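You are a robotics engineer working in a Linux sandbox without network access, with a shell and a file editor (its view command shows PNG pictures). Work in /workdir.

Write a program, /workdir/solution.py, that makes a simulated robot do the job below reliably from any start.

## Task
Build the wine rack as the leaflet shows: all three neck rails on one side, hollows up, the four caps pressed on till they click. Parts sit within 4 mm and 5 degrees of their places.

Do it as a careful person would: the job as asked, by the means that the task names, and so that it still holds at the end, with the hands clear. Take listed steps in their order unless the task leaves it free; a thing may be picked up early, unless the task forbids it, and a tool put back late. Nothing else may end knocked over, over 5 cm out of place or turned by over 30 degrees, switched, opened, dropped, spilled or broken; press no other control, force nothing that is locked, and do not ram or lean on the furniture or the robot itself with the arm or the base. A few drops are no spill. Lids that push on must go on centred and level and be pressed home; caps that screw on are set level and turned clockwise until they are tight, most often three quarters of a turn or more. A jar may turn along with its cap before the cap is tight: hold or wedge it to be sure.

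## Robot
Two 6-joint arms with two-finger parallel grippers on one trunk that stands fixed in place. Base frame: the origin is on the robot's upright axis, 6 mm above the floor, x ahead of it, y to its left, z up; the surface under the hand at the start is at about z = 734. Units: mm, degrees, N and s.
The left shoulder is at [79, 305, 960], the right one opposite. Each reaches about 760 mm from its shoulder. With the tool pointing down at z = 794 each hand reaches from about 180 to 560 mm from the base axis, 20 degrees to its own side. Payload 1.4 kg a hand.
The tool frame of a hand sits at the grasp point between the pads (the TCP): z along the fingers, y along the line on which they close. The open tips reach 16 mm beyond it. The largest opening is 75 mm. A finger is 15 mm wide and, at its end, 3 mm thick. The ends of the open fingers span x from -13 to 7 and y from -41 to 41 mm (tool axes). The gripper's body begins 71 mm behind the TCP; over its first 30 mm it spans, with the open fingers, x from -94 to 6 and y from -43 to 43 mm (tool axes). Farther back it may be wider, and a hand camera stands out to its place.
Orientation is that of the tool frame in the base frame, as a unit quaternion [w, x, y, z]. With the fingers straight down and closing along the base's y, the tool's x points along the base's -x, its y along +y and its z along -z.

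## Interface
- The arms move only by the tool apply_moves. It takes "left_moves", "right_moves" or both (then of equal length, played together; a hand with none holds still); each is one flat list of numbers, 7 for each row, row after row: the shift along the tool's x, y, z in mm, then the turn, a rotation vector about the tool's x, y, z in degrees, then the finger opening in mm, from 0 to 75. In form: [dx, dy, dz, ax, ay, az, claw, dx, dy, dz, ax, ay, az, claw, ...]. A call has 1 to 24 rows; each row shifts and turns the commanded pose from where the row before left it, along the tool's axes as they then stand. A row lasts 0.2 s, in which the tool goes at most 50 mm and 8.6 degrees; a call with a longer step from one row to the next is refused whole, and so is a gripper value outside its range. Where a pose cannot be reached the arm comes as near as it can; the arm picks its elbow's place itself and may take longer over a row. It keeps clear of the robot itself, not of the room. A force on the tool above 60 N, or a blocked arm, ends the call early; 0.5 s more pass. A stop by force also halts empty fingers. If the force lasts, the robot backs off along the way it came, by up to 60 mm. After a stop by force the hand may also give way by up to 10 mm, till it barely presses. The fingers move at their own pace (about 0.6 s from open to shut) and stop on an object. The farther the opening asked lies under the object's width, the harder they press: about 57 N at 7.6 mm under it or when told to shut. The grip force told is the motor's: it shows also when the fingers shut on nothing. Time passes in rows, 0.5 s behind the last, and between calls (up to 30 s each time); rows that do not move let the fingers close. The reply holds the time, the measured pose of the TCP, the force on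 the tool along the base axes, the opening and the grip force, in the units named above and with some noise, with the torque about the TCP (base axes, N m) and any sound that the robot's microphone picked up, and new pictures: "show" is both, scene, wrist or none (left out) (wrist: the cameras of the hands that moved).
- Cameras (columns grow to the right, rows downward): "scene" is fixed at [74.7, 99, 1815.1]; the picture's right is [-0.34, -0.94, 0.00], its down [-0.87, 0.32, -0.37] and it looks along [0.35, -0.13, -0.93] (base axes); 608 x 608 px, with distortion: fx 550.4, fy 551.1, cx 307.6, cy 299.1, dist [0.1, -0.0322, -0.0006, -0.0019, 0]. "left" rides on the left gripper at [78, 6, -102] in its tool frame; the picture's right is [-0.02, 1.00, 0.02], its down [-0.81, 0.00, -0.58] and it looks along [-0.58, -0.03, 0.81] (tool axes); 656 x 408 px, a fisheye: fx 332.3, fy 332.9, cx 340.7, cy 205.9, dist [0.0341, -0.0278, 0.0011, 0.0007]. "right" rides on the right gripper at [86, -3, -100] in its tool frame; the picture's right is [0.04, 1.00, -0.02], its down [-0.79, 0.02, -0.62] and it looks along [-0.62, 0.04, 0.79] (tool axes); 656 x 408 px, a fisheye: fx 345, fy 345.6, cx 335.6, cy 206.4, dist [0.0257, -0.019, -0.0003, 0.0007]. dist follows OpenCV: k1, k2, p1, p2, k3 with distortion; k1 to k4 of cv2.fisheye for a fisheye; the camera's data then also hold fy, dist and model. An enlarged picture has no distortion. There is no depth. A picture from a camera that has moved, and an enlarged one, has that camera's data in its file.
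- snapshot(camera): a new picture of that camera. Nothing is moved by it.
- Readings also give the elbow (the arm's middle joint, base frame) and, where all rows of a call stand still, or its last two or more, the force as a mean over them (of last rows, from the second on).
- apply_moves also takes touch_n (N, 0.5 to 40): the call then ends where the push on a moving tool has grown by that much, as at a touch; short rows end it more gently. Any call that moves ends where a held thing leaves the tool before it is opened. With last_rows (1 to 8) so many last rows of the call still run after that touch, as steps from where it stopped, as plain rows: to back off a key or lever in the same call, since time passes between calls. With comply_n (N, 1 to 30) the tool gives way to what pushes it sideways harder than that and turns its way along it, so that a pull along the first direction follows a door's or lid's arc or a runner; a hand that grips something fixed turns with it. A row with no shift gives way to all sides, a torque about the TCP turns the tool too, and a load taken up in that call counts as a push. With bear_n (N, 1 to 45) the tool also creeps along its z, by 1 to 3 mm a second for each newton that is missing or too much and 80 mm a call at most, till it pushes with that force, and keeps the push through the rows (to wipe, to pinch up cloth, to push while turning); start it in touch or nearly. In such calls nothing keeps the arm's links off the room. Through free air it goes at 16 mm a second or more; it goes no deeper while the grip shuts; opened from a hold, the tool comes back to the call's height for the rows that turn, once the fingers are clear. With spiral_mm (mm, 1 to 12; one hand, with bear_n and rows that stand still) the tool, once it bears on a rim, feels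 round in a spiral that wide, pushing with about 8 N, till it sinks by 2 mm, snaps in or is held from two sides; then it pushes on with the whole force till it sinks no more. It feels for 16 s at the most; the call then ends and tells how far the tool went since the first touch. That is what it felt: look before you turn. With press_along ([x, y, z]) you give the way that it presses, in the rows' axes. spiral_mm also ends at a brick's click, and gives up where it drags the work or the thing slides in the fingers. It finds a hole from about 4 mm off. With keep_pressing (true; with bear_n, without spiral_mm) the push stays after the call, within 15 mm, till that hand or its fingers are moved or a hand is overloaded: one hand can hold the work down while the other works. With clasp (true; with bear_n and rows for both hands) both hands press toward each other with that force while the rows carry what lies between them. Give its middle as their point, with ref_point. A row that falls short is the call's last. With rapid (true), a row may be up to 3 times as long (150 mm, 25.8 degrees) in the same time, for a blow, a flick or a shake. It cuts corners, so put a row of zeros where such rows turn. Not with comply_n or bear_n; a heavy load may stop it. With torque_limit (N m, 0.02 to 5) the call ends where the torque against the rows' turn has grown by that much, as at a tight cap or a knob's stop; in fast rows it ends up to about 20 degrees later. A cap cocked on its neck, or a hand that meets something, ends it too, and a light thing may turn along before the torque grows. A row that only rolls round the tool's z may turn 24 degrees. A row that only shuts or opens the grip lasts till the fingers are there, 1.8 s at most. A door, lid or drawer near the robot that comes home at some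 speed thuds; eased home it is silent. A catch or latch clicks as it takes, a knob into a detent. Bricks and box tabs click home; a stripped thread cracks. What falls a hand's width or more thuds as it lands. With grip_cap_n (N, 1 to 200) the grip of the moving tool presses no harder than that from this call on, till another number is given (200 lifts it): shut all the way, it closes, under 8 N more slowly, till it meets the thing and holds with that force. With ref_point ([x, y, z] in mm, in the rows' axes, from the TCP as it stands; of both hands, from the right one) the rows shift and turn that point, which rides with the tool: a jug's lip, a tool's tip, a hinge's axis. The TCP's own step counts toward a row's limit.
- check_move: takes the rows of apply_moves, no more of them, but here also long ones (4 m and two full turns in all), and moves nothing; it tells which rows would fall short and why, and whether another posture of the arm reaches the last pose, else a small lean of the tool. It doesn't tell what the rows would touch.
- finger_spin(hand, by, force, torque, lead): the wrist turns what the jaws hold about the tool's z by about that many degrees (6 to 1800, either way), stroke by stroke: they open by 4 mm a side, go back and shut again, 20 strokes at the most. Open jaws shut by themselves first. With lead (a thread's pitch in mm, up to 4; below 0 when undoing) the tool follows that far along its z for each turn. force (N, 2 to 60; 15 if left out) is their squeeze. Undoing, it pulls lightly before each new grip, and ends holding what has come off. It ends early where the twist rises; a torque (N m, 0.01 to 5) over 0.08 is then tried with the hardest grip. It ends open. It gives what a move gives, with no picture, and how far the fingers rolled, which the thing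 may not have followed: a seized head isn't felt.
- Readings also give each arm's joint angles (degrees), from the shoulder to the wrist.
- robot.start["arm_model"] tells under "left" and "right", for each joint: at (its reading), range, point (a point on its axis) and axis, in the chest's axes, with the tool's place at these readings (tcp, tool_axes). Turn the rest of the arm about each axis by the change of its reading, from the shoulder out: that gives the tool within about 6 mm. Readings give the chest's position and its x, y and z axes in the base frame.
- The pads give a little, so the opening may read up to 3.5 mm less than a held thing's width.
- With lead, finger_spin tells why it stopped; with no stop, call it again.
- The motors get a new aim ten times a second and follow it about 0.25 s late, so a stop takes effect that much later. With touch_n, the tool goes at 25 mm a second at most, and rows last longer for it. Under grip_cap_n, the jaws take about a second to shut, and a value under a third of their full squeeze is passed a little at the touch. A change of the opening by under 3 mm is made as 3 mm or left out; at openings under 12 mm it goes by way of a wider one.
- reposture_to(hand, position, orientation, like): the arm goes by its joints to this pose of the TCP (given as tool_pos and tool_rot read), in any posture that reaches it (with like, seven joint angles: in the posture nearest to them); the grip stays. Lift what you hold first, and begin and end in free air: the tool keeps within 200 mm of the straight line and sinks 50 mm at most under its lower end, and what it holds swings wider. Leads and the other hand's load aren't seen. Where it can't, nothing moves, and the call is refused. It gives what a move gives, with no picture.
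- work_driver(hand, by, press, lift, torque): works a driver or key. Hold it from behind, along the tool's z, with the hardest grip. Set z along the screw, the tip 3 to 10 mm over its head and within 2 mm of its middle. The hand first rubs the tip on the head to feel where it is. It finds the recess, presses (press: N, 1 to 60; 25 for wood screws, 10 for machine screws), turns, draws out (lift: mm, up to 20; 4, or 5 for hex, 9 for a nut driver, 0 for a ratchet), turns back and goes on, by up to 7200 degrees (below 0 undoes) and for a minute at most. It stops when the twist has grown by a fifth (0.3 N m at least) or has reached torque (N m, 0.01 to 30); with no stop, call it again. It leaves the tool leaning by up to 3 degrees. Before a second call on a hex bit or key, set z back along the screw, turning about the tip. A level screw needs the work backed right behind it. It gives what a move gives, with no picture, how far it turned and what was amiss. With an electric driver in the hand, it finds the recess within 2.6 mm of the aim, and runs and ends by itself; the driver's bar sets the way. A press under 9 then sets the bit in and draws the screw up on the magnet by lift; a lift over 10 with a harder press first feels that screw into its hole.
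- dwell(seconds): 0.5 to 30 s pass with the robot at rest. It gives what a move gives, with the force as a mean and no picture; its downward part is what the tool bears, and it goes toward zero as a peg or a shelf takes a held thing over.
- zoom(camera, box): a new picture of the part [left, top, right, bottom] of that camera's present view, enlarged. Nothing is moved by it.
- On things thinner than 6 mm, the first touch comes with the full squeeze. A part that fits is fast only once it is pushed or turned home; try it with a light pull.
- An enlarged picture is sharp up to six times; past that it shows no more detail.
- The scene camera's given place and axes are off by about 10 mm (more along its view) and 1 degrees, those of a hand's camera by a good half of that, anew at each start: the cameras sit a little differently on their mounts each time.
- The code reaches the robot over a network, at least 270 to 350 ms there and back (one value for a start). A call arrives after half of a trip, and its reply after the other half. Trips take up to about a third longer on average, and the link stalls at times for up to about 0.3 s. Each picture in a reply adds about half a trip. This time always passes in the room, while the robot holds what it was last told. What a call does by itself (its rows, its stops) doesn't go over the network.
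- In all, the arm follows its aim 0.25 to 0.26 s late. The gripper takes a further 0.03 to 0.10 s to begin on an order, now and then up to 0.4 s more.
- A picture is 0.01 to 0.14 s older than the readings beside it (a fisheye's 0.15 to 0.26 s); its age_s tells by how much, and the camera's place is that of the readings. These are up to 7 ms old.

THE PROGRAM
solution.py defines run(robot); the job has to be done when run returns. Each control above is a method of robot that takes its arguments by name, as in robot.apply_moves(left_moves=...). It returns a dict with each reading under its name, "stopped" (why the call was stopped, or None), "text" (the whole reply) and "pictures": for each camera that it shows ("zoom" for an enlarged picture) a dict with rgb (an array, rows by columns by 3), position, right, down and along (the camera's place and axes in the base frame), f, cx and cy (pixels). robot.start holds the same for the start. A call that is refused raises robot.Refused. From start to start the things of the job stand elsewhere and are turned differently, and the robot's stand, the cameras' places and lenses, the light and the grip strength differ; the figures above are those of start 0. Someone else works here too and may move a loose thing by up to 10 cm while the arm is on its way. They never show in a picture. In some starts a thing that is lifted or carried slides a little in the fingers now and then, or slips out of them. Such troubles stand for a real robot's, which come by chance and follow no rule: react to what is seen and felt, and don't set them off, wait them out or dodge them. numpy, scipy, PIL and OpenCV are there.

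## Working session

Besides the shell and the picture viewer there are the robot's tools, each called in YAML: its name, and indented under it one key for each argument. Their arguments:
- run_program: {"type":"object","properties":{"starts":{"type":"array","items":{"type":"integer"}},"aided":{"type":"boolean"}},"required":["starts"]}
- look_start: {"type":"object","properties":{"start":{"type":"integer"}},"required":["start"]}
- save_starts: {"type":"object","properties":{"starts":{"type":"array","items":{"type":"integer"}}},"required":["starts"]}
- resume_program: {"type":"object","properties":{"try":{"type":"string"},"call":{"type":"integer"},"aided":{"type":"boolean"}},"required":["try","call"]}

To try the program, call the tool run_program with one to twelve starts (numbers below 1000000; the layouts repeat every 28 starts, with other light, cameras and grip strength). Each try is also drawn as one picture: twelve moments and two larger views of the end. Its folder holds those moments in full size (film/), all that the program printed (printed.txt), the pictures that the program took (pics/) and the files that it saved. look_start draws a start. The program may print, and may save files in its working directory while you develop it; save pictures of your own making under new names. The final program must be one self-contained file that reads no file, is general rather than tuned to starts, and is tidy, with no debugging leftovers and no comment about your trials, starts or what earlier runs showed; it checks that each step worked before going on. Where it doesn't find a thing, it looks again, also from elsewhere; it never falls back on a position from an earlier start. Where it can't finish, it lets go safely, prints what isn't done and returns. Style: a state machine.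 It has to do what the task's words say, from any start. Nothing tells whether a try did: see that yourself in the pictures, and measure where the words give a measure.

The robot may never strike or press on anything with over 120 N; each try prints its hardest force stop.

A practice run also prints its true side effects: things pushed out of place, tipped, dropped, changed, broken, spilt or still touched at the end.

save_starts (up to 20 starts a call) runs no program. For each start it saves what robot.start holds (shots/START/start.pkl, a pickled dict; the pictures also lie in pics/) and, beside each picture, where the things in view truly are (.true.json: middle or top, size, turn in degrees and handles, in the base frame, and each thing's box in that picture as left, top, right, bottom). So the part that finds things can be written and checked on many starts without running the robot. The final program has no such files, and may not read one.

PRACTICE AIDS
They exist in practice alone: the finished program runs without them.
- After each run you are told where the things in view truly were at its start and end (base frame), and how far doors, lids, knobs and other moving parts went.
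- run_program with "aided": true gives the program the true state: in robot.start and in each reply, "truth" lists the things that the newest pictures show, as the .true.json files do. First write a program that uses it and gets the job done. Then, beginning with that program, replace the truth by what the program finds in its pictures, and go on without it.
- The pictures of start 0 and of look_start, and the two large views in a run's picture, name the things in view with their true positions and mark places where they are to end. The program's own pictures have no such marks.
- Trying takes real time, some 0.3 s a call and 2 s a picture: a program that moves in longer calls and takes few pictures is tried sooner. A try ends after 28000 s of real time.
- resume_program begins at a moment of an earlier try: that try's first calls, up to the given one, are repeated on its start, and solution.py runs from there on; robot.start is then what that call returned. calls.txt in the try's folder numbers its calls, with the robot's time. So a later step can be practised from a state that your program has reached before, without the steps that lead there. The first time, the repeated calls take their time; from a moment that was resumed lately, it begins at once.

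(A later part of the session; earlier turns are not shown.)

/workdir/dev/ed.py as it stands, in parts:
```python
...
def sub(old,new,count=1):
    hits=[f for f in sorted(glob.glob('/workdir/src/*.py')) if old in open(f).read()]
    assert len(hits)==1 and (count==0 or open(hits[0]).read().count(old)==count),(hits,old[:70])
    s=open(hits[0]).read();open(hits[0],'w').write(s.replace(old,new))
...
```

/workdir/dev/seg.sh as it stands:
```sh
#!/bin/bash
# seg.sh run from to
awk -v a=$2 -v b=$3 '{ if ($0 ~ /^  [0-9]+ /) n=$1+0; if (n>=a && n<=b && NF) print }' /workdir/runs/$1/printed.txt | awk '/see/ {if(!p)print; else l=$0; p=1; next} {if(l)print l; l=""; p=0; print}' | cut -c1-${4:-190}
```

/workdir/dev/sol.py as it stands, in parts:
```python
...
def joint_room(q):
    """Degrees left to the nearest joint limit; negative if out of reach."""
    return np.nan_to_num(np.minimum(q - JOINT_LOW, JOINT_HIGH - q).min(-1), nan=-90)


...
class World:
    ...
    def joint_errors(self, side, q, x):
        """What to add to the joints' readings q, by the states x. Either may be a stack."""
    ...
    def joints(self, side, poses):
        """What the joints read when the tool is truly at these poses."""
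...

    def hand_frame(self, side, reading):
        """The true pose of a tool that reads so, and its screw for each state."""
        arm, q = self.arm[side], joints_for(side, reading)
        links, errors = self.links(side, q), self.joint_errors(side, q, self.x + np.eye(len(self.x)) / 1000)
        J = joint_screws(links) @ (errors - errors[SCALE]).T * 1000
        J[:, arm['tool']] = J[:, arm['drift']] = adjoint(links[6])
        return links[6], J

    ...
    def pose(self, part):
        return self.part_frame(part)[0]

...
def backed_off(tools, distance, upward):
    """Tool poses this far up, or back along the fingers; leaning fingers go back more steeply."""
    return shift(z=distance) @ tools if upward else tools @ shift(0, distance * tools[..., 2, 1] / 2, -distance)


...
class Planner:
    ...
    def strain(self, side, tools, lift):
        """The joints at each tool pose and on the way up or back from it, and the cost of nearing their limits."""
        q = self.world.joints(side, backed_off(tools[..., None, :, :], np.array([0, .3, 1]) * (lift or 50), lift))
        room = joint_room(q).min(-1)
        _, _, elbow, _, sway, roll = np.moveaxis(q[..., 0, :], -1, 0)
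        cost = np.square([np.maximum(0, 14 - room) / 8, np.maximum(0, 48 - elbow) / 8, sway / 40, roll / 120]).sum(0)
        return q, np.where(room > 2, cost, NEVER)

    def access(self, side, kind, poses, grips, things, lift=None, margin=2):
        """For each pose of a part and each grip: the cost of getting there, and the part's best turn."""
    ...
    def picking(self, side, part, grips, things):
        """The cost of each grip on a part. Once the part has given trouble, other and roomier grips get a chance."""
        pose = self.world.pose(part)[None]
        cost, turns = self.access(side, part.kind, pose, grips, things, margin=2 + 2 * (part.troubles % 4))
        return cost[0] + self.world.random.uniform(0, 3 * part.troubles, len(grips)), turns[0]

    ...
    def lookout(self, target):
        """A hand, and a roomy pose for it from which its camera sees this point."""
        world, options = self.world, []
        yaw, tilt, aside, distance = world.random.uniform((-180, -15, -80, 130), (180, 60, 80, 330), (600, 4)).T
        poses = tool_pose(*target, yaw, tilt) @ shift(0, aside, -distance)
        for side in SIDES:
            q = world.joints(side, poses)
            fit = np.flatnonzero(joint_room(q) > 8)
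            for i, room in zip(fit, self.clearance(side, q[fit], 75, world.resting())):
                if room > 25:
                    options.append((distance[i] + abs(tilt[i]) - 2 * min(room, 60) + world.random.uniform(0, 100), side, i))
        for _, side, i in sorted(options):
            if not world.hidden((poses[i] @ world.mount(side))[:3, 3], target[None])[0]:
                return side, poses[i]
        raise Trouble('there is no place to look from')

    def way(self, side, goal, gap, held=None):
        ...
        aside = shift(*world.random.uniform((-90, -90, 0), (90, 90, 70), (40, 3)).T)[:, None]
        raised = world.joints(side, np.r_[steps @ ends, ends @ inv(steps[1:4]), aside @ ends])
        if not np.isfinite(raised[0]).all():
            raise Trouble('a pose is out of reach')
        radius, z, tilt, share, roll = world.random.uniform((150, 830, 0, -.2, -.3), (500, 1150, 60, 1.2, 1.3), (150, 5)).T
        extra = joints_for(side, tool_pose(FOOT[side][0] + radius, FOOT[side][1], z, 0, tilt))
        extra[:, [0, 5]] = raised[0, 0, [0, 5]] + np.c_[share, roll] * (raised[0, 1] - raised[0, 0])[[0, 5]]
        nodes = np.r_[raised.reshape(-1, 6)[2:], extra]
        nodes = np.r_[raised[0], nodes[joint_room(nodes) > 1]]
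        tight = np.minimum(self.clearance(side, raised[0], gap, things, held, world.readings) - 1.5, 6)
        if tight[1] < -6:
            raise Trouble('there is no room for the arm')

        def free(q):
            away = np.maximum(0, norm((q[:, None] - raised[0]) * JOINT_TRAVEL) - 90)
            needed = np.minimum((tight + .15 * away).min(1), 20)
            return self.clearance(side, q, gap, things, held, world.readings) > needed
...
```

```bash
cd /workdir; cat src/80_job.py
```

```text
# ---------------------------------------------------------------- the job

# Poses from which the left hand overlooks the table: x, y, z, yaw, tilt.
SURVEY = [(260, 330, 985, 0, 0), (250, 360, 985, 60, 0), (350, 350, 980, 70, 0), (400, 340, 970, 0, 3),
          (420, 150, 980, -25, 12), (280, 130, 985, -20, 0), (340, 150, 980, -90, 0), (300, 340, 980, -80, 0)]
LOOKOUTS = {side: [tool_pose(*np.multiply(pose, (1, sign, 1, sign, 1))) for pose in SURVEY]
            for side, sign in SIDES.items()}
MAX_SURVEYS = 3
MAX_TROUBLES = 12       # since the last part went in
HARDEST_PRESS, LONGEST_LAG = 48, 95
NUDGES = (.8, 3.5, -2)  # of the aim at a peg after so many misses: toward the camera, which tells depth least well


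class Job:
    """The state machine. Each state is a method that does its step, checks it and gives the next state."""

    def __init__(self, robot):
        self.world = World({side: read_pose(robot.start, side) for side in SIDES})
        self.arms = Arms(robot, self.world)
        self.steps = leaflet()
        self.seats = sum(self.steps, [])
        self.planner = self.base = self.errand = None
        self.last_seen, self.troubles = None, 0
        self.sorted = self.planned = self.rack_astray = False

    def run(self, state):
        while state:
            try:
                state = state()
            except (Trouble, ValueError, self.arms.robot.Refused) as trouble:
                print(f'Trouble: {trouble}.')
                self.troubles += 1
                if not self.planner:
                    state = self.survey if self.troubles < MAX_SURVEYS else self.report
                elif self.troubles < MAX_TROUBLES + 4:
                    state = self.recover
                else:
                    state = self.give_up if self.troubles < MAX_TROUBLES + 8 else self.report

    # ------------------------------------------------------------ helpers

    def view(self, side):
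        view = self.arms.view(side)
        self.world.prepare(view)
        return view

    def look(self, side, part):
        """Takes a picture and fits the world to it. Tells whether the part shows where it should."""
        view = self.view(side)
        rack_in_view = self.world.agreement(view)[self.base][0] > 150
        share, *rack = self.world.track(view, [part, self.base] if rack_in_view else [part])
        if rack_in_view:
            self.rack_astray = rack[0] < .5
        return share > (.45 if part.holder == side else .55)

    def overlook(self, target):
        """Takes an empty hand to where it sees this point. Tells which hand."""
        side, pose = self.planner.lookout(target)
        self.park(OTHER[side])
        self.travel(side, pose)
        self.arms.set_fingers(75, side)
        return side

    def confirm(self, side, part):
        """Tells whether a part shows where it should, from here or else from another place."""
        top = carry(self.world.pose(part), (0, 0, SHAPES[part.kind].size[2] * self.world.scale + 2))
        return self.look(side, part) or self.look(self.overlook(top), part)

    def travel(self, side, goal, held=None):
        self.arms.follow(side, self.planner.way(side, goal, self.arms.gap(side), held))

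    def park(self, side):
        if miss(self.world.readings[side], PARKED[side]) > 20:
            self.travel(side, self.world.hand_frame(side, PARKED[side])[0])

    def reach_for(self, side, part, grip, shut=False):
        """Brings the hand before a part. Tells whether that is still there."""
        if shut:
            self.park(side)     # it may still straddle a peg
        self.arms.set_fingers(0 if shut else opening_for(part.kind, self.world.scale), side)
        self.travel(side, backed_off(self.world.pose(part) @ grip, 50, part.kind in BY_PEG))
        return self.look(side, part)

    def straddle(self, side, part, grip):
        """Brings the fingers to either side of a part. Leaning ones close in early, to stay off the table."""
        def before(distance):
            return backed_off(self.world.pose(part) @ grip, distance, part.kind in BY_PEG or distance < 10)

        arms, lean = self.arms, lean_of(grip)
        arms.steer(side, before(50), 4)
        arms.steer(side, before(36), 2)
        if (lean > 1 or part.kind == 'cap') and not self.look(side, part):
            raise Trouble(f'the {part.kind} does not show between the fingers')
        if lean > 1:
            arms.steer(side, before(30), 1.5)
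            arms.steer(side, before(17), 2)
        arms.steer(side, before(5), 2)
        if lean > 1:
            _, width, _, top = np.multiply(HOLDS[part.kind], self.world.scale)
            arms.set_fingers(min(arms.opening[side], width + 4 + top * lean / 100), side)
        arms.steer(side, before(0))

    def goal(self):
        """The pose in which the errand leaves its part."""
        errand = self.errand
        return (self.planner.seat_pose(errand.seat) if errand.spot is None else errand.spot) @ errand.turn

    def over_goal(self, height):
        """The pose of the hand that holds the part so high over its goal."""
        return shift(z=height) @ self.goal() @ self.world.grip(self.errand.part)

    def height(self):
        return self.world.pose(self.errand.part)[2, 3] - self.goal()[2, 3]

    def holding(self):
        return self.arms.gap(self.errand.side) > .7 * HOLDS[self.errand.part.kind][1]

    def lose(self, part):
        """Lets go of a part that is not where it should be, and forgets its place."""
        self.arms.set_fingers(opening_for(part.kind, self.world.scale), self.errand.side)
        self.last_seen, self.planned = self.world.pose(part)[:2, 3], False
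        self.world.parts.remove(part)
        self.troubles += 1
        return self.choose

    # ------------------------------------------------------------ states

    def survey(self):
        """Pictures the table from above with each hand in turn; after a failure, from somewhat other places."""
        arms, views = self.arms, []
        world = self.world = arms.world = World(self.world.readings)
        arms.swing('right', PARKED['right'])
        for side, sign in SIDES.items():
            for pose in LOOKOUTS[side]:
                arms.swing(side, shift(*self.troubles * np.array([8, -12 * sign, -12])) @ pose)
                views.append(arms.view(side))
            for pose in (LOOKOUTS[side][0], PARKED[side]):
                arms.swing(side, pose)
        readings = dict(world.readings)
        calibrate_cameras(world, views)
        self.base = find_base(world, views)
        if not self.base:
            raise Trouble('the base does not show')
        self.planner = Planner(world, find_parts(world, views), self.steps)
        for view in views:
            world.observe(view)
        for side in SIDES:
            world.moved(side, readings[side])
        return self.choose

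    def plan(self):
        if not self.sorted:
            sort_uprights(self.world)
        if not any(seat.part for seat in self.seats):
            self.planner.plan_slide()
        self.sorted = self.planned = True
        return self.choose

    def choose(self):
        planner, self.errand = self.planner, None
        if not planner.open_seats() or self.troubles >= MAX_TROUBLES:
            return self.finish
        if self.rack_astray:
            return self.find_rack
        if lacking(self.world, KIT):
            return self.search
        urgent = [part for part in self.world.parts if part.kind in FALLEN]
        if not urgent and not self.planned:
            return self.plan
        urgent += planner.slide.blockers if planner.slide else []
        if not urgent and planner.slide:
            return self.slide_base
        self.errand = planner.clear_away(urgent[0]) if urgent else planner.next_errand()
        if not self.errand:
            raise Trouble('no part can be brought to its place')
        return self.reach

    def slide_base(self):
        arms, world, base, slide = self.arms, self.world, self.base, self.planner.slide
        self.park('right')
        for side in SIDES:
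            if not self.reach_for(side, base, slide.grips[side]) or miss(world.pose(base), slide.sweep[0]) > 25:
                raise Trouble('the base is not where it was')
            self.straddle(side, base, slide.grips[side])
        arms.set_fingers(0, *SIDES)
        if min(map(arms.gap, SIDES)) < PEG_RADIUS:
            raise Trouble('the fingers missed a peg of the base')
        poses = np.array(between(world.pose(base), flat(slide.sweep[-1], world.table), 8))
        arms.send({side: arms.reading_at(side, poses @ slide.grips[side]) for side in SIDES})
        arms.relax(*SIDES)
        arms.set_fingers(opening_for('base', world.scale), *SIDES)
        world.lay(base, poses[-1], 6 * ON_TABLE)
        self.planner.slide = None
        for side in SIDES:
            arms.move(side, shift(z=50) @ world.hand(side))
            self.look(side, base)
        self.park('right')
        return self.choose

    def reach(self):
        side, part = self.errand.side, self.errand.part
        planned = self.world.pose(part)
        self.park(OTHER[side])
        shows = self.reach_for(side, part, self.errand.grip, self.errand.raking)
        if not shows or norm((self.world.pose(part) - planned)[:3, 3]) > 12:
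            return self.lose(part)
        return self.choose if self.rack_astray else self.rake if self.errand.raking else self.grasp

    def rake(self):
        side, part, hook = self.errand.side, self.errand.part, self.errand.grip
        self.straddle(side, part, hook)
        self.arms.move(side, self.goal() @ hook, 4)
        self.world.lay(part, self.goal(), 6 * ON_TABLE)
        return self.withdraw

    def grasp(self):
        arms, world, side, part, grip = self.arms, self.world, self.errand.side, self.errand.part, self.errand.grip
        self.straddle(side, part, grip)
        arms.set_fingers(0, side)
        if not self.holding():
            raise Trouble(f'the fingers missed the {part.kind}')
        down = world.hand(side)
        world.attach(part, side, inv(squared(part.kind, inv(world.pose(part)) @ down)))
        world.loosen(part, np.array([1, .3, 1, .5, 1, .5]) + lean_of(grip) / 10, down)
        arms.move(side, shift(z=HOVER) @ down, 6)
        if not self.look(side, part):
            arms.move(side, down, 3)
            return self.lose(part)
        if part.kind in BY_PEG:
            arms.move(side, shift(z=40) @ down, 6)
        return self.carry

    def carry(self):
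        errand, planner = self.errand, self.planner
        self.travel(errand.side, self.over_goal(planner.seat_lift(errand.seat) if errand.spot is None else HOVER), errand.part)
        shows = self.look(errand.side, errand.part)
        if errand.spot is not None:
            return self.set_down
        if not shows or self.rack_astray:
            raise Trouble(f'the {errand.part.kind} or the rack does not show where it should')
        return self.insert

    def set_down(self):
        for height in (6, 3, -1.5):
            self.arms.move(self.errand.side, self.over_goal(height), 3)
        return self.stand_up if self.errand.turn[2, 2] < .99 else self.release

    def stand_up(self):
        """Lets go of a part that had fallen over. A bar settles as the finger is drawn from under it."""
        arms, world, side, part = self.arms, self.world, self.errand.side, self.errand.part
        shape = SHAPES[part.kind]
        arms.move(side, self.over_goal(-4), 3)
        world.lay(part, flat(world.pose(part) @ scaled(shape.pose, world.scale), world.table), 4 * ON_TABLE)
        part.kind = shape.before
        arms.set_fingers(arms.gap(side) + 12, side)
        arms.move(side, shift(*-24 * unit(world.hand(side)[:2, 2])) @ world.hand(side), 3)
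        return self.withdraw

    def insert(self):
        arms, world, side, part, seat = self.arms, self.world, self.errand.side, self.errand.part, self.errand.seat
        top = seat.depth * world.scale
        arms.steer(side, self.over_goal(top + 7), 3)
        arms.steer(side, self.over_goal(top + 3), 1.5)
        if not self.look(side, part) or self.rack_astray:
            raise Trouble(f'the {seat.kind} does not show over its place')
        nudge = shift(*NUDGES[self.errand.misses % len(NUDGES)] * unit(world.hand(side)[:2, 0]))
        arms.steer(side, nudge @ self.over_goal(top + 2))
        lag, arms.clicked = inv(world.readings[side]) @ arms.command[side], False
        for height in np.linspace(top - 7, -2, round(top / 12) + (seat.kind != 'cap')):
            goal = arms.reading_at(side, nudge @ self.over_goal(height)) @ lag
            arms.send({side: between(arms.command[side], goal, 3)})
            limit = min(height + 8, top - 3)
            if self.height() > limit and (arms.force(side)[2] > 7 or seat.kind == 'cap'):
                arms.relax(side)    # which lets a part slide off the peg's chamfer
                if self.height() > limit:
                    self.errand.misses += 1
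                    raise Trouble(f'the {seat.kind} does not go on')
        return self.press if seat.kind == 'cap' else self.release

    def press(self):
        arms, side = self.arms, self.errand.side
        eased = shift(z=-np.clip(self.height(), 0, 3)) @ arms.command[side]
        for _ in range(16):
            if arms.clicked or arms.force(side)[2] > HARDEST_PRESS or arms.lag(side) > LONGEST_LAG or self.height() < -25:
                break
            arms.bear_down(side, 4)
        arms.send({side: between(arms.command[side], eased, 5)})
        if not arms.clicked:
            self.troubles += 1
            raise Trouble('the cap did not click')
        return self.release

    def release(self):
        arms, world, side, part, seat = self.arms, self.world, self.errand.side, self.errand.part, self.errand.seat
        seated = self.errand.spot is None
        if seated and not arms.clicked:
            if not self.look(side, part) or miss(world.pose(part), self.goal()) > 11:
                raise Trouble(f'the {part.kind} is not in its place')
        arms.relax(side)
        arms.set_fingers(max(arms.gap(side) + 8, opening_for(part.kind, world.scale)), side)
        arms.clicked = False
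        if seated:
            world.attach(part, self.base, seat.anchor @ self.errand.turn)
            world.loosen(part, (.3, .3, 1, .2, .2, .1))
            seat.part = part
        else:
            world.lay(part, flat(world.pose(part), world.table), 2 * ON_TABLE)
            if self.planner.slide and part in self.planner.slide.blockers:
                self.planner.slide.blockers.remove(part)
        return self.withdraw

    def withdraw(self):
        side, part, seated = self.errand.side, self.errand.part, self.errand.spot is None
        distance = 30 if part.kind in RAILS else 22
        self.arms.move(side, backed_off(self.world.hand(side), distance, seated or part.kind in BY_PEG))
        if not self.confirm(side, part):
            self.errand.seat.part = None
            return self.lose(part)
        part.detours += not seated
        self.troubles = 0 if seated else self.troubles + (part.detours > 3)
        return self.choose

    def recover(self):
        """Stops all pushing. A part that is still held is tried again, and now and then put down to be taken anew."""
        arms, world, errand = self.arms, self.world, self.errand
        arms.relax(*SIDES)
        if not errand:
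            for side in SIDES:
                if arms.opening[side] == 0:
                    arms.set_fingers(opening_for('base', world.scale), side)
                    self.rack_astray = True
            self.planned = False
            return self.choose
        side, part = errand.side, errand.part
        part.troubles += 1
        if arms.opening[side] > 0 and part.holder != side:
            return self.choose
        if part.holder != side or not self.holding():
            return self.lose(part)
        if arms.clicked:
            return self.release
        if errand.spot is None and norm((world.pose(part) - self.goal())[:2, 3]) < 15:
            for _ in range(3):
                rise = self.planner.seat_lift(errand.seat) - self.height()
                if rise > 4:
                    arms.move(side, shift(z=rise) @ world.hand(side), 4)
        if not self.look(side, part) or self.rack_astray or part.troubles % 3 == 0 or self.troubles >= MAX_TROUBLES:
            self.errand = self.planner.detour(part, errand.seat) or errand
        return self.carry

    def find_rack(self):
        """Looks at the rack from new places till it has shown twice where it is thought to be."""
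        world, base, sightings = self.world, self.base, 0
        for _ in range(6):
            before = world.pose(base)
            view = self.view(self.overlook(carry(before, (0, 0, BOARD + RAIL))))
            sightings = (sightings + 1) * (world.track(view, [base])[0] > .6)
            if sightings == 2:
                self.rack_astray = self.planned = False
                return self.choose
            if not sightings:
                empty = copy.copy(world)
                empty.parts = [part for part in world.parts[1:] if part.holder == 'table']
                pose = guess_base(empty, view)[1]
                world.lay(base, pose @ turn('z', 180 * (pose[:3, 0] @ before[:3, 0] < 0)), 8 * ON_TABLE)
                if world.observe(view)[base][1] < .5:
                    world.lay(base, flat(before, world.table), 8 * ON_TABLE)
        raise Trouble('the rack is not to be seen')

    def search(self):
        """Looks for lacking parts wherever bare table hasn't shown yet, at first near where one was last seen."""
        world, room, views = self.world, self.planner.room, []
        points = np.dstack([MAP, np.full(MAP.shape[:2], world.table + 10)])
        likely = (room.rim > 0) & (room.tall > 0) & (MAP[..., 0] > 150) & (world.distance(points, world.resting()) > 10)
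        for radius in np.geomspace(20, 300, 10):
            cover = cover_map(world, views, 4) if views else np.nan
            weight = likely * np.where(room.holder > 0, np.nan_to_num(cover, nan=.1), .02)
            if self.last_seen is not None:
                weight *= np.exp(-norm(MAP - self.last_seen) / radius)
            target = world.random.choice(points.reshape(-1, 3), p=weight.ravel() / weight.sum())
            try:
                views.append(self.view(self.overlook(target)))
            except Trouble:
                self.arms.relax(*SIDES)
                continue
            world.observe(views[-1])
            if len(views) > 1:
                find_parts(world, views, room)
            if not lacking(world, KIT):
                return self.choose
        self.troubles += MAX_TROUBLES // 2
        raise Trouble('a part is not to be seen')

    def finish(self):
        for side in SIDES:
            self.park(side)
        return self.report

    def give_up(self):
        """Lowers whatever is still held till it rests on something, and lets go of it."""
        arms, world = self.arms, self.world
        arms.relax(*SIDES)
        for side in SIDES:
            if arms.opening[side] == 0:
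                while arms.lag(side) < FREE_LAG and world.hand(side)[2, 3] > world.table + 18:
                    arms.move(side, shift(z=-6) @ world.hand(side))
                arms.set_fingers(arms.gap(side) + 16, side)
                arms.move(side, shift(z=60) @ world.hand(side))
        return self.finish

    def report(self):
        empty = Counter(seat.kind for seat in self.seats if not seat.part)
        print('Not fitted: ' + ', '.join(f'{n} x {kind}' for kind, n in empty.items()) if empty else 'The rack is built.')


def run(robot):
    job = Job(robot)
    job.run(job.survey)
```

```bash
cd /workdir/dev; cat t73.py; echo ------; cat t72.py; echo -----; cat t70.py; echo ----; cat ed.py; echo ----; cat debug_tail.py; echo ---; cat rt.py | head -70
```

```text
from t72 import *
import copy,itertools
def mk(base,tries):
    def track(self, view, parts):
        self.moved(view.side, view.reading)
        prior, fits = (self.x, self.cov), []
        for doubt,(times,pitch,drop,pen) in enumerate(tries):
            self.x, self.cov = (values.copy() for values in prior)
            part=parts[0];self.x[part.states][2]-=drop
            self.loosen(part, np.array(base)*times*(1,1,1,1,pitch,1), flat(self.hand(part.holder)))
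            s = self.observe(view, 0)[part][1]
            fits.append((s-pen, self.x, self.cov, s,doubt))
            if s>.85: break
        _, self.x, self.cov, s,d = max(fits, key=lambda fit: fit[0])
        return s,d
    return track
V={'old':mk([.5,.02,2,.05,.8,.05],[(.7,1,0,0),(4,1,0,.1),(12,1,0,.14),(12,1,0,.17)]),
   'A':mk([.3,.02,2,.05,.1,.05],[(.7,3,0,0),(4,1,0,.03),(10,1,0,.05),(10,8,0,.17)]),
   'B':mk([.5,.05,2,.1,.3,.1],[(.7,1,0,0),(1,1,4,.03),(1.2,1,7,.04),(1.5,1,11,.05),(2,1,16,.06),(12,3,0,.17)])}
for a in '028_192:327 032_204:76 032_205:125 033_201:356 033_201:384 033_201:447 033_213:157 037_210:163 037_218:608 037_221:359 037_219:230'.split():
    run,c=a.split(':');run=run.replace('_','_start');R=rec(run);c=min(n for n in R if n>int(c) and R[n][3]['pictures'])
    try: j,w,part,v=held_state(run,R,c)
    except Exception as e: print(a,e);continue
    x0,c0=w.x.copy(),w.cov.copy();o=[]
    for k,f in V.items():
        w.x,w.cov=x0.copy(),c0.copy();s,d=f(w,v,[part]);o.append(f'{k} {s:.2f}/{d} {(w.x-x0)[part.states][[0,2,4]].round(1)}')
    print(a,' | '.join(o))
------
# scan pure slides (x,z) from the in-hand pose of the first look
from rt import *
import sys
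def held_state(run,R,c):
    n0,f=[x for x in cks(run,'grasp') if x[0]<=c][-1]
    j=Job.__new__(Job);j.__dict__=raw(f);w=j.world;e=j.errand;side,part=e.side,e.part;held=False
    for n in range(n0+1,c+1):
        _,_,kw,r=R[n]
        for s in SIDES: w.moved(s,read_pose(r,s))
        m=kw.get(side+'_moves')
        if m and m[6]==0 and not held:
            held=True;down=w.hand(side)
            w.attach(part,side,inv(squared(part.kind,inv(w.pose(part))@down)));w.loosen(part,np.array([1,.3,1,.5,1,.5]),down)
        if m and r['pictures']:
            v=getview(run,R,n);w.prepare(v)
            if n==c: return j,w,part,v
            w.track(v,[part])
if __name__=='__main__':
  for a in sys.argv[1:]:
    run,c=a.split(':');run=run.replace('_','_start');R=rec(run);j,w,part,v=held_state(run,R,int(c));x0=w.x.copy();print(a,'rows z, cols x=-2..4')
    for z in range(0,-11,-1):
        o=[]
        for x in np.arange(-2,4.1,.5):
            w.x=x0.copy();w.x[part.states]+=(x,0,z,0,0,0);o.append(w.agreement(v)[part][1])
        print(f'{z:3d}',' '.join(f'{100*s:2.0f}' for s in o))
-----
# lateral drift + pitch during the lowering of bars, by outcome
import re,glob,numpy as np,sys
ok=[];
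for f in sorted(sum([glob.glob(f'/workdir/runs/{p}_*/printed.txt') for p in sys.argv[1:]],[])):
    L=[l for l in open(f).read().split('\n') if l.strip()];kind=None
    for i,l in enumerate(L):
        m=re.match(r'REACH #\d+ done \d+ t\d+ \w+ (.*?) cost \d+ tilt (\S+)',l)
        if m: kind,tilt=m[1],m[2]
        if l.startswith('INSERT'):
            rows=[];j=i+1
            while j<len(L) and L[j].startswith(' '):
                m=re.match(r'  (\d+) [lr](\d+) .*F\[(.*?)\] goal\[(.*?)\]',L[j])
                if m: rows.append([float(m[1]),float(m[2])]+[float(x) for x in (m[3]+' '+m[4]).split()])
                j+=1
            if j>=len(L) or not rows or kind=='cap': continue
            A=np.array(rows);k=np.flatnonzero(A[:,1]>=5)
            if not len(k): continue
            k=k[k>np.flatnonzero(A[:,1]==2)[0]] if (A[:,1]==2).any() else []
            if not len(k): continue
            D=A[k[0]:,5:]-A[k[0]-1,5:];good=L[j].startswith('RELEASE')
            lat=np.hypot(D[:,0],D[:,1]);rot=np.hypot(D[:,3],D[:,4])
            if good: ok.append((kind[-4:],lat[0],rot[0],lat.max(),rot.max(),A[k[0]:,4].max(),-D[0,2]))
            if not good or lat.max()>5: print(f.split('/')[3],l.split()[1],kind,tilt,'OK' if good else 'MISS','lat',lat.round(1),'rot',rot.round(1),'dz',D[:,2].round(),'F',A[k[0]:,4].round())
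for kd in ('rail','ight',' tie'):
    B=np.array([o[1:] for o in ok if o[0]==kd]);print(kd,len(B),'lat0 rot0 latmax rotmax F dz0');print(np.percentile(B,[1,50,90,99,100],axis=0).round(1))
----
import glob
def sub(old,new,count=1):
    hits=[f for f in sorted(glob.glob('/workdir/src/*.py')) if old in open(f).read()]
    assert len(hits)==1 and (count==0 or open(hits[0]).read().count(old)==count),(hits,old[:70])
    s=open(hits[0]).read();open(hits[0],'w').write(s.replace(old,new))
def block(start,end,new):
    """replace from `start` up to (not including) `end`; end=None -> end of file"""
    hits=[f for f in sorted(glob.glob('/workdir/src/*.py')) if start in open(f).read()]
    assert len(hits)==1,(hits,start)
    s=open(hits[0]).read();assert s.count(start)==1,start
    i=s.index(start);j=len(s) if end is None else s.index(end,i+len(start))
    open(hits[0],'w').write(s[:i]+new+s[j:])
----
# ================= DEBUG TAIL (not part of the final program)
import pickle as _pk, zlib as _zl, time as _tm, traceback as _tb, os as _os
RESUME = None
STOP = None
np.set_printoptions(suppress=True, precision=1, linewidth=200, floatmode='fixed')
_D = dict(n=0, job=None, rec=[], t0=_tm.time(), save=True)
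_real_run = run
def _f(v): return '[' + ' '.join(f'{x:.1f}' for x in v) + ']'
class _Rec:
    def __init__(s, robot): s.robot, s.start, s.Refused = robot, robot.start, robot.Refused
    def __getattr__(s, name):
        def call(**kw):
            try: r = getattr(s.robot, name)(**kw)
            finally: _D['n'] += 1
            _D['rec'].append((_D['n'], name, kw, {**r, 'pictures': {k: {a: b for a, b in p.items() if a != 'rgb'} for k, p in r.get('pictures', {}).items()}}))
            odd = [l for l in r['text'].split('\n') if not l.startswith(('clock', 'left_', 'right_', 'chest', 'left joints', 'right joints', 'picture', 'head pan')) and 'pics/' not in l]
            j = _D['job']; msg = ''
            for side in SIDES:
                if side + '_moves' in kw:
                    w = j.world; old = w.readings[side]; w.readings[side] = read_pose(r, side)
                    msg += f" {side[0]}{len(kw[side + '_moves']) // 7} gap{r[side + '_finger_gap']} F{_f(r.get(side + '_mean force', r[side + '_force']))}"
                    try:
                        e = j.errand
                        if e and e.side == side and e.part in w.parts:
                            if e.part.holder == side: msg += ' goal' + _f(untwist(inv(j.goal()) @ w.pose(e.part)))
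                            elif e.part.holder == 'table': msg += ' grip' + _f(untwist(inv(w.pose(e.part) @ e.grip) @ w.hand(side)))
                    except Exception as ex: msg += repr(ex)
                    w.readings[side] = old
            print(f"  {_D['n']}{msg}", *odd, r['stopped'] or '')
            return r
        return call
_observe = World.observe
def _obs(w, view, *a, **k):
    j = _D['job']; hand = lambda: w.hand_frame(view.side, view.reading)[0]
    watch = [p for p in ([j.base] + ([j.errand.part] if j.errand else [])) if p in w.parts] if j and j.planner else []
    before = [inv(hand()) @ w.pose(p) for p in watch]
    A = _observe(w, view, *a, **k)
    if watch: print('    see', *(f"{p.kind}({A[p][0]:.0f},{A[p][1]:.2f}){_f(untwist(inv(b) @ inv(hand()) @ w.pose(p)))}" for p, b in zip(watch, before)),
                    'low:', *(f'{p.kind[0]}{w.parts.index(p)}({l:.0f},{s:.2f})' for p, (l, s) in A.items() if l > 60 and s < .5), f's{w.scale:.4f}')
    return A
World.observe = _obs
def _dump(job, name):
    robot, reply = job.arms.robot, job.arms.reply
    job.arms.robot, job.arms.reply = None, {**reply, 'pictures': {}}
    room = job.planner.room
    if not _os.path.exists('room.pkl'): open('room.pkl', 'wb').write(_zl.compress(_pk.dumps(room.__dict__)))
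    job.planner.room = None
    class P(_pk.Pickler):
        def persistent_id(s, o): return o.__name__ if isinstance(o, type) and globals().get(o.__name__) is o and o.__module__ == Job.__module__ else None
    with open(f"ck{_D['n']:04d}_{name}.pkl", 'wb') as f: P(f).dump(job.__dict__)
    job.arms.robot, job.arms.reply, job.planner.room = robot, reply, room
def _load(path):
    class U(_pk.Unpickler):
        def persistent_load(s, name): return globals()[name]
    job = Job.__new__(Job); job.__dict__ = U(open(path, 'rb')).load()
    job.planner.room = Room.__new__(Room); job.planner.room.__dict__ = _pk.loads(_zl.decompress(open(_os.path.dirname(path) + '/room.pkl', 'rb').read()))
    return job
class _Stop(BaseException): pass
def _state(name):
    f = getattr(Job, name)
    def g(job, *a):
        _D['job'] = job; e = job.errand; done = sum(bool(s.part) for s in job.seats)
        info = f"{e.side} {e.part.kind} cost {e.cost:.0f} tilt {np.degrees(np.arcsin(-e.grip[2, 0])):.0f} lean {np.degrees(np.arcsin(e.grip[2, 1])):.0f} at {_f(e.grip[:3, 3])} from {_f(job.world.pose(e.part)[:3, 3])} to {'seat' if e.spot is None else 'spot'} {_f(job.goal()[:3, 3])}" if e and name == 'reach' else ''
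        print(f"{name.upper()} #{_D['n']} done {done} t{_tm.time() - _D['t0']:.0f} {info}", *a, flush=True)
        if _D['save'] and job.planner and name in ('choose', 'grasp', 'insert', 'press', 'search', 'recover', 'set_down', 'inspect', 'finish'): _dump(job, name)
        if STOP and STOP(job, name, done): raise _Stop
        try: return f(job, *a)
        except (Trouble, ValueError) as t:
            print('TROUBLE', t, [x.name for x in _tb.extract_tb(t.__traceback__)][1:]); raise
    setattr(Job, name, g)
_names = list(Job.__dict__)
for _n in _names[_names.index('survey'):]:
    if not _n.startswith('_'): _state(_n)
def run(robot):
    robot = _Rec(robot)
    try:
        if RESUME:
            job = _D['job'] = _load(RESUME); fresh = Job(robot)
            for a, b in ((job, fresh), (job.arms, fresh.arms), (job.world, fresh.world)): a.__dict__ = {**b.__dict__, **a.__dict__}
            job.arms.robot = robot; _D['n'] = int(RESUME.split('/ck')[1][:4])
            job.run(getattr(job, RESUME.split('/ck')[1][5:-4]))
        else: _real_run(robot)
    except _Stop: print('STOPPED')
    except Exception: print('CRASH', _tb.format_exc())
    if _D['save']:
        _pk.dump(({**robot.start, 'pictures': {}}, _D['rec']), open('rec.pkl', 'wb'))
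        print(f"END t{_tm.time() - _D['t0']:.0f} cpu{_tm.process_time():.0f}" + '\n' * 3000)
---
# tools for runs made with the debug tail
from tools import *
import glob,soldbg,sol
from PIL import Image
np.set_printoptions(suppress=True,precision=2,linewidth=200,floatmode='maxprec')
def rec(run):
    st,R=pickle.load(open(f'/workdir/runs/{run}/rec.pkl','rb'));return {r[0]:r for r in R}
def ck(run,n):
    f=[f for f in sorted(glob.glob(f'/workdir/runs/{run}/ck*.pkl')) if int(f.split('/ck')[1][:4])<=n][-1]
    class U(pickle.Unpickler):
        def persistent_load(s,name): return getattr(sol,name)
    job=Job.__new__(Job);job.__dict__=U(open(f,'rb')).load()
    job.planner.room=Room.__new__(Room);job.planner.room.__dict__=pickle.loads(soldbg._zl.decompress(open(f'/workdir/runs/{run}/room.pkl','rb').read()))
    return job
def getview(run,R,n,off=0):
    r=R[n][3];side=list(r['pictures'])[0]
    fs=sorted(glob.glob(f'/workdir/runs/{run}/pics/*.png'),key=lambda f:int(f.split('/')[-1].split('_')[0]));ks=[k for k in R if R[k][3]['pictures']]
    f=fs[ks.index(n)-len(ks)];assert side in f
    return View(side,{**r['pictures'][side],'rgb':np.array(Image.open(f).convert('RGB'))},r)
def show(run,ns,z=1.2,cols=2,off=0):
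    R=rec(run);ims=[]
    for n in ns:
        n,c=n if isinstance(n,tuple) else (n,n)
        w=ck(run,c).world;v=getview(run,R,n,off);w.readings[v.side]=v.reading;w.prepare(v);ims.append(draw(w,v,z))
    mont(ims,'/workdir/v/a.png',cols,1,ns)
def raw(f):
    class U(pickle.Unpickler):
        def persistent_load(s,name): return getattr(sol,name)
    return U(open(f,'rb')).load()
def cks(run,state): return [(int(f.split('/ck')[1][:4]),f) for f in sorted(glob.glob(f'/workdir/runs/{run}/ck*_{state}.pkl'))]
def runs(p): return [r.split('/')[-1] for r in sorted(glob.glob(f'/workdir/runs/{p}*'))]
def drawf(w,v,z=1.5,box=None):
    o=w.outline(v);off,tr=v.edges_across(o.uv,o.direction,3);f=((np.abs(off)<1.3)&(tr>.2)).any(1)
    im=drawo(v.rgb,o.uv[f],o.direction[f],z)
    for u in o.uv[~f]: cv2.circle(im,tuple(((u+.5)*z).astype(int)),2,(255,0,0),-1)
    return im if box is None else np.ascontiguousarray(im[int(box[1]*z):int(box[3]*z),int(box[0]*z):int(box[2]*z)])
def refit(run,n,c=None):
    R=rec(run);j=ck(run,c or n-1);w=j.world;v=getview(run,R,n);w.moved(v.side,v.reading);w.prepare(v);w.loosen(j.base,ON_TABLE);w.observe(v);return w,v,j
def resurvey(run):
    st,R=pickle.load(open(f'/workdir/runs/{run}/rec.pkl','rb'));R={r[0]:r for r in R}
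    w=World({s:read_pose(st,s) for s in SIDES});V=[getview(run,R,n) for n in R if n<=37 and R[n][3]['pictures']]
    calibrate_cameras(w,V);base=find_base(w,V)
    if not base: return None,None,R
    room=find_parts(w,V)
    for v in V: w.observe(v)
    for s in SIDES: w.moved(s,read_pose(R[37][3],s))
    return w,room,R
def gauge(w,run):
    T,s=truth(int(run.split('start')[1]))
    P=np.array([places_of(w,k).mean(0) for k in (RAILS,('base',),UPRIGHTS)]);Q=np.array([np.mean([t[:2,3] for k,t in T if k in ks],0) for ks in (RAILS,('base',),UPRIGHTS)])
    p,q=(P-P.mean(0))@[1,1j],(Q-Q.mean(0))@[1,1j];a=np.degrees(np.angle((q*p.conj()).sum()))
    return np.r_[Q.mean(0)-P.mean(0),T[0][1][2,3]+.8-w.table,a]
```

```bash
cd /workdir/dev; cat > e5.py <<'EOF'
from ed import *
# 1 true joint limits
sub('''        q = self.world.joints(side, backed_off(tools[..., None, :, :], np.array([0, .3, 1]) * (lift or 50), lift))
        room = joint_room(q).min(-1)
''','''        poses = backed_off(tools[..., None, :, :], np.array([0, .3, 1]) * (lift or 50), lift)
        q = self.world.joints(side, poses)
        room = self.world.joint_room(side, q).min(-1)
''')
sub('''    def hand_frame(self, side, reading):''','''    def joint_room(self, side, q):
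        """Degrees left to the nearest joint limit when the joints read q: by these readings, and truly."""
        room = joint_room(q)
        q = q[room > 0]
        room[room > 0] = np.minimum(joint_room(q), joint_room(q + self.joint_errors(side, q, self.x)) + 2)
        return room

    def hand_frame(self, side, reading):''')
sub('nodes[joint_room(nodes) > 1]]','nodes[world.joint_room(side, nodes) > 1]]')
sub('np.flatnonzero(joint_room(q) > 8)','np.flatnonzero(world.joint_room(side, q) > 8)')
sub('''        poses = backed_off(tools[..., None, :, :], np.array([0, .3, 1]) * (lift or 50), lift)
        q = self.world.joints(side, poses)
''','''        q = self.world.joints(side, backed_off(tools[..., None, :, :], np.array([0, .3, 1]) * (lift or 50), lift))
''')
# 2 margin
sub('''        pose = self.world.pose(part)[None]
        cost, turns = self.access(side, part.kind, pose, grips, things, margin=2 + 2 * (part.troubles % 4))
''','''        margin = 2 + self.world.random.uniform(0, min(2 * part.troubles, 4))
        cost, turns = self.access(side, part.kind, self.world.pose(part)[None], grips, things, margin=margin)
''')
EOF
python e5.py
cat > t74.py <<'EOF'
# in-hand shares of bars at grasp / carry / insert, by tilt
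import re,glob,numpy as np,sys
rows=[]
for f in sorted(sum([glob.glob(f'/workdir/runs/{p}_*/printed.txt') for p in sys.argv[1:]],[])):
    st=None;cur=None
    for l in open(f):
        m=re.match(r'REACH #(\d+) done \d+ t\d+ \w+ (.*?) cost \d+ tilt (\S+) lean (\S+) at \[(\S+).* to (\w+)',l)
        if m: cur=dict(run=f.split('/')[3],n=m[1],kind=m[2],tilt=float(m[3]),at=float(m[5]),to=m[6]);rows.append(cur)
        m=re.match(r'([A-Z_]+) #',l)
        if m: st=m[1]
        if st=='RECOVER' and cur: cur['rec']=1
        m=re.match(r'    see base\S+ .*?\] (.*?)\((\d+),(\S+?)\)',l)
        if m and cur and st in('GRASP','CARRY','INSERT','RELEASE') and 'rec' not in cur: cur[st]=max(cur.get(st,0),float(m[3]))
R=[r for r in rows if 'rail' in r['kind'] and r['to']=='seat' and 'INSERT' in r]
print(len(R))
for lo,hi in ((-40,-12),(-12,-3),(-3,8),(8,18),(18,50)):
    Q=[r for r in R if lo<=r['tilt']<hi]
    if Q: print(lo,hi,len(Q),*[f"{k} {np.percentile([r[k] for r in Q],[0,5,50]).round(2)}" for k in('GRASP','CARRY','INSERT')])
for r in R:
    if min(r['CARRY'],r['INSERT'])<.78: print(*r.values())
EOF
python t74.py 032 033 037
```

```text
152
-40 -12 2 GRASP [0.98 0.98 0.98] CARRY [0.66 0.68 0.82] INSERT [0.58 0.6  0.78]
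-12 -3 7 GRASP [0.85 0.87 0.96] CARRY [0.84 0.86 0.93] INSERT [0.87 0.89 0.93]
-3 8 70 GRASP [0.71 0.78 0.94] CARRY [0.62 0.84 0.97] INSERT [0.38 0.81 0.97]
8 18 21 GRASP [0.48 0.76 0.95] CARRY [0.67 0.75 0.97] INSERT [0.57 0.75 0.98]
18 50 52 GRASP [0.77 0.85 0.97] CARRY [0.69 0.79 0.96] INSERT [0.78 0.8  0.94]
032_start196 294 bottle rail 25.0 -5.1 seat 0.97 0.69 0.78 0.66
032_start203 266 bottle rail 0.0 -4.2 seat 0.97 0.62 0.38 1
033_start201 343 neck rail 15.0 -4.8 seat 0.95 0.67 0.57 0.8
033_start211 315 neck rail 15.0 -4.8 seat 0.95 0.75 0.75 0.75
033_start212 441 neck rail 25.0 -5.1 seat 0.84 0.77 0.88 0.99
037_start210 154 bottle rail -15.0 -3.3 seat 0.98 0.66 0.58 1
037_start219 393 neck rail 20.0 -5.0 seat 0.99 0.77 0.84 0.84
```

```bash
cd /workdir/dev; python t70.py 028 032 033 037 | cut -c1-200; bash seg.sh 037_start210 163 180 170 | head -40
```

```text
028_start183 #211 lower upright 35 MISS lat [1.2 1.6] rot [0.1 0.6] dz [-4. -7.] F [ 2. 17.]
028_start183 #223 lower upright 35 MISS lat [0.6] rot [0.1] dz [-3.] F [10.]
028_start183 #237 lower upright 35 MISS lat [1.8] rot [0.3] dz [-5.] F [8.]
028_start183 #303 lower upright 45 MISS lat [1.8 5.8] rot [0.  1.2] dz [-3. -6.] F [ 5. 12.]
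028_start190 #625 side tie 30 MISS lat [3.] rot [1.4] dz [-3.] F [11.]
028_start190 #640 side tie 30 MISS lat [1.5] rot [1.3] dz [-1.] F [11.]
032_start203 #350 lower upright 20 MISS lat [1.3] rot [0.] dz [-4.] F [9.]
032_start203 #367 lower upright 20 MISS lat [0.3 0.4] rot [0.5 0.7] dz [-4. -6.] F [ 5. 16.]
033_start201 #387 bottle rail 5 MISS lat [1.7 1.7] rot [0.1 0.2] dz [-5. -4.] F [13. -2.]
033_start201 #400 bottle rail 5 MISS lat [3.] rot [0.4] dz [-2.] F [23.]
033_start201 #415 bottle rail 5 MISS lat [1.9 3.4] rot [1.2 0.9] dz [-4. -1.] F [13. -2.]
037_start210 #167 bottle rail -15 MISS lat [ 7.5  9.6 11.2 10.8] rot [2.  2.5 2.9 2.8] dz [ -5. -13. -17. -14.] F [ 4. 10. 22.  1.]
037_start219 #234 bottle rail 0 MISS lat [1.3 1.5] rot [0.2 0.4] dz [-2. -2.] F [10.  3.]
037_start219 #246 bottle rail 0 MISS lat [1.6 1.8] rot [0.2 0.2] dz [-3. -2.] F [12.  3.]
rail 205 lat0 rot0 latmax rotmax F dz0
[[ 0.1  0.   0.7  0.1  0.4  5.2]
 [ 0.9  0.2  1.6  0.4  4.   8.5]
 [ 1.7  0.6  2.5  0.8  7.  10. ]
 [ 2.7  1.   3.3  1.3  9.1 11.1]
 [ 3.3  1.4  3.5  1.4  9.6 12.7]]
ight 276 lat0 rot0 latmax rotmax F dz0
[[ 0.1  0.   0.5  0.1  1.1  5.6]
 [ 0.9  0.2  1.4  0.4  4.5  8.6]
 [ 1.8  0.4  2.5  0.7  7.  10.2]
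 [ 2.4  0.7  4.3  1.   8.8 11.8]
 [ 3.4  0.9  4.7  1.3 10.6 11.9]]
 tie 60 lat0 rot0 latmax rotmax F dz0
[[ 0.2  0.   0.4  0.2  2.9  5.9]
 [ 0.8  0.3  1.3  0.4  6.3  8.7]
 [ 1.4  0.5  2.2  0.7  8.2 10.3]
 [ 2.2  0.7  2.9  1.   9.2 11.6]
 [ 2.2  0.9  3.   1.1  9.4 12. ]]
  163 l2 gap21.2 F[0.1 2.5 -2.2] goal[-405.5 92.3 -8.4 0.5 -0.2 151.7] 
    see base(0,0.80)[-0.2 0.4 0.2 0.0 0.0 -0.1] bottle rail(417,0.98)[-0.2 -0.1 0.3 -0.1 0.1 -0.2] low: s0.9906
CARRY #163 done 1 t585 
  164 l17 gap21.2 F[-4.6 -3.7 0.1] goal[-263.3 150.9 62.8 1.5 -1.5 109.2] 
  165 l16 gap21.2 F[-3.9 0.6 -2.1] goal[-65.3 89.9 86.9 0.5 -1.6 33.5] 
  166 l16 gap21.2 F[-0.2 1.0 1.4] goal[-0.2 -1.0 71.0 0.2 0.2 -0.1] 
  167 l2 gap21.2 F[0.7 0.5 1.0] goal[-0.3 -1.0 71.0 0.2 0.2 -0.1] 
    see base(888,0.94)[0.3 0.4 -0.1 0.1 -0.1 -0.2] bottle rail(460,0.66)[0.1 0.1 -4.4 0.2 -1.2 0.0] low: s0.9906
    see base(888,0.94)[0.3 0.4 -0.1 0.1 -0.1 -0.2] bottle rail(440,0.52)[2.9 0.0 -0.9 0.1 -7.9 0.1] low: s0.9906
INSERT #167 done 1 t603 
  168 l3 gap21.2 F[-2.9 2.6 -0.1] goal[-0.8 -0.2 63.4 0.1 0.1 0.1] 
  169 l3 gap21.2 F[-1.0 0.8 0.8] goal[-1.4 0.0 61.8 0.1 0.3 0.2] 
  170 l3 gap21.2 F[0.2 -0.1 1.1] goal[-1.8 -0.4 61.1 -0.2 0.5 -0.0] 
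  171 l3 gap21.2 F[1.1 -1.0 -0.4] goal[-1.5 -0.4 61.2 -0.1 0.4 -0.0] 
  172 l3 gap21.2 F[-0.1 -0.2 1.2] goal[-1.4 -0.6 61.0 -0.1 0.4 -0.0] 
  173 l3 gap21.2 F[1.2 -1.3 -1.1] goal[-1.2 -0.1 60.2 -0.0 0.2 -0.1] 
  174 l2 gap21.2 F[0.8 -0.9 -0.8] goal[-1.2 -0.1 60.2 -0.0 0.2 -0.1] 
    see base(905,0.94)[-0.6 -1.4 0.2 -0.1 0.0 0.3] bottle rail(457,0.55)[0.8 -0.1 -0.9 -0.1 -1.5 -0.1] low: s0.9906
    see base(906,0.94)[-0.6 -1.4 0.3 -0.2 0.1 0.3] bottle rail(442,0.58)[2.8 -0.1 3.7 -0.2 -6.5 0.1] low: s0.9906
  175 l3 gap21.2 F[-3.4 3.5 -0.7] goal[2.1 -1.0 58.9 -0.3 -0.8 0.1] 
  176 l3 gap21.2 F[-2.3 1.2 -0.8] goal[2.1 -0.2 58.3 -0.2 -0.4 0.3] 
  177 l3 gap21.2 F[1.9 -2.4 -0.9] goal[1.9 -0.2 58.0 -0.1 -0.5 0.2] 
  178 l3 gap21.2 F[-0.6 0.0 -1.2] goal[1.1 0.3 58.5 0.0 -0.7 0.1] 
  179 l3 gap21.2 F[-2.4 2.0 -0.2] goal[0.9 0.3 59.4 0.2 -0.4 0.1] 
  180 l6 gap21.2 F[-0.9 -0.2 4.5] goal[-6.6 0.0 54.3 0.1 1.6 -0.3] 
```

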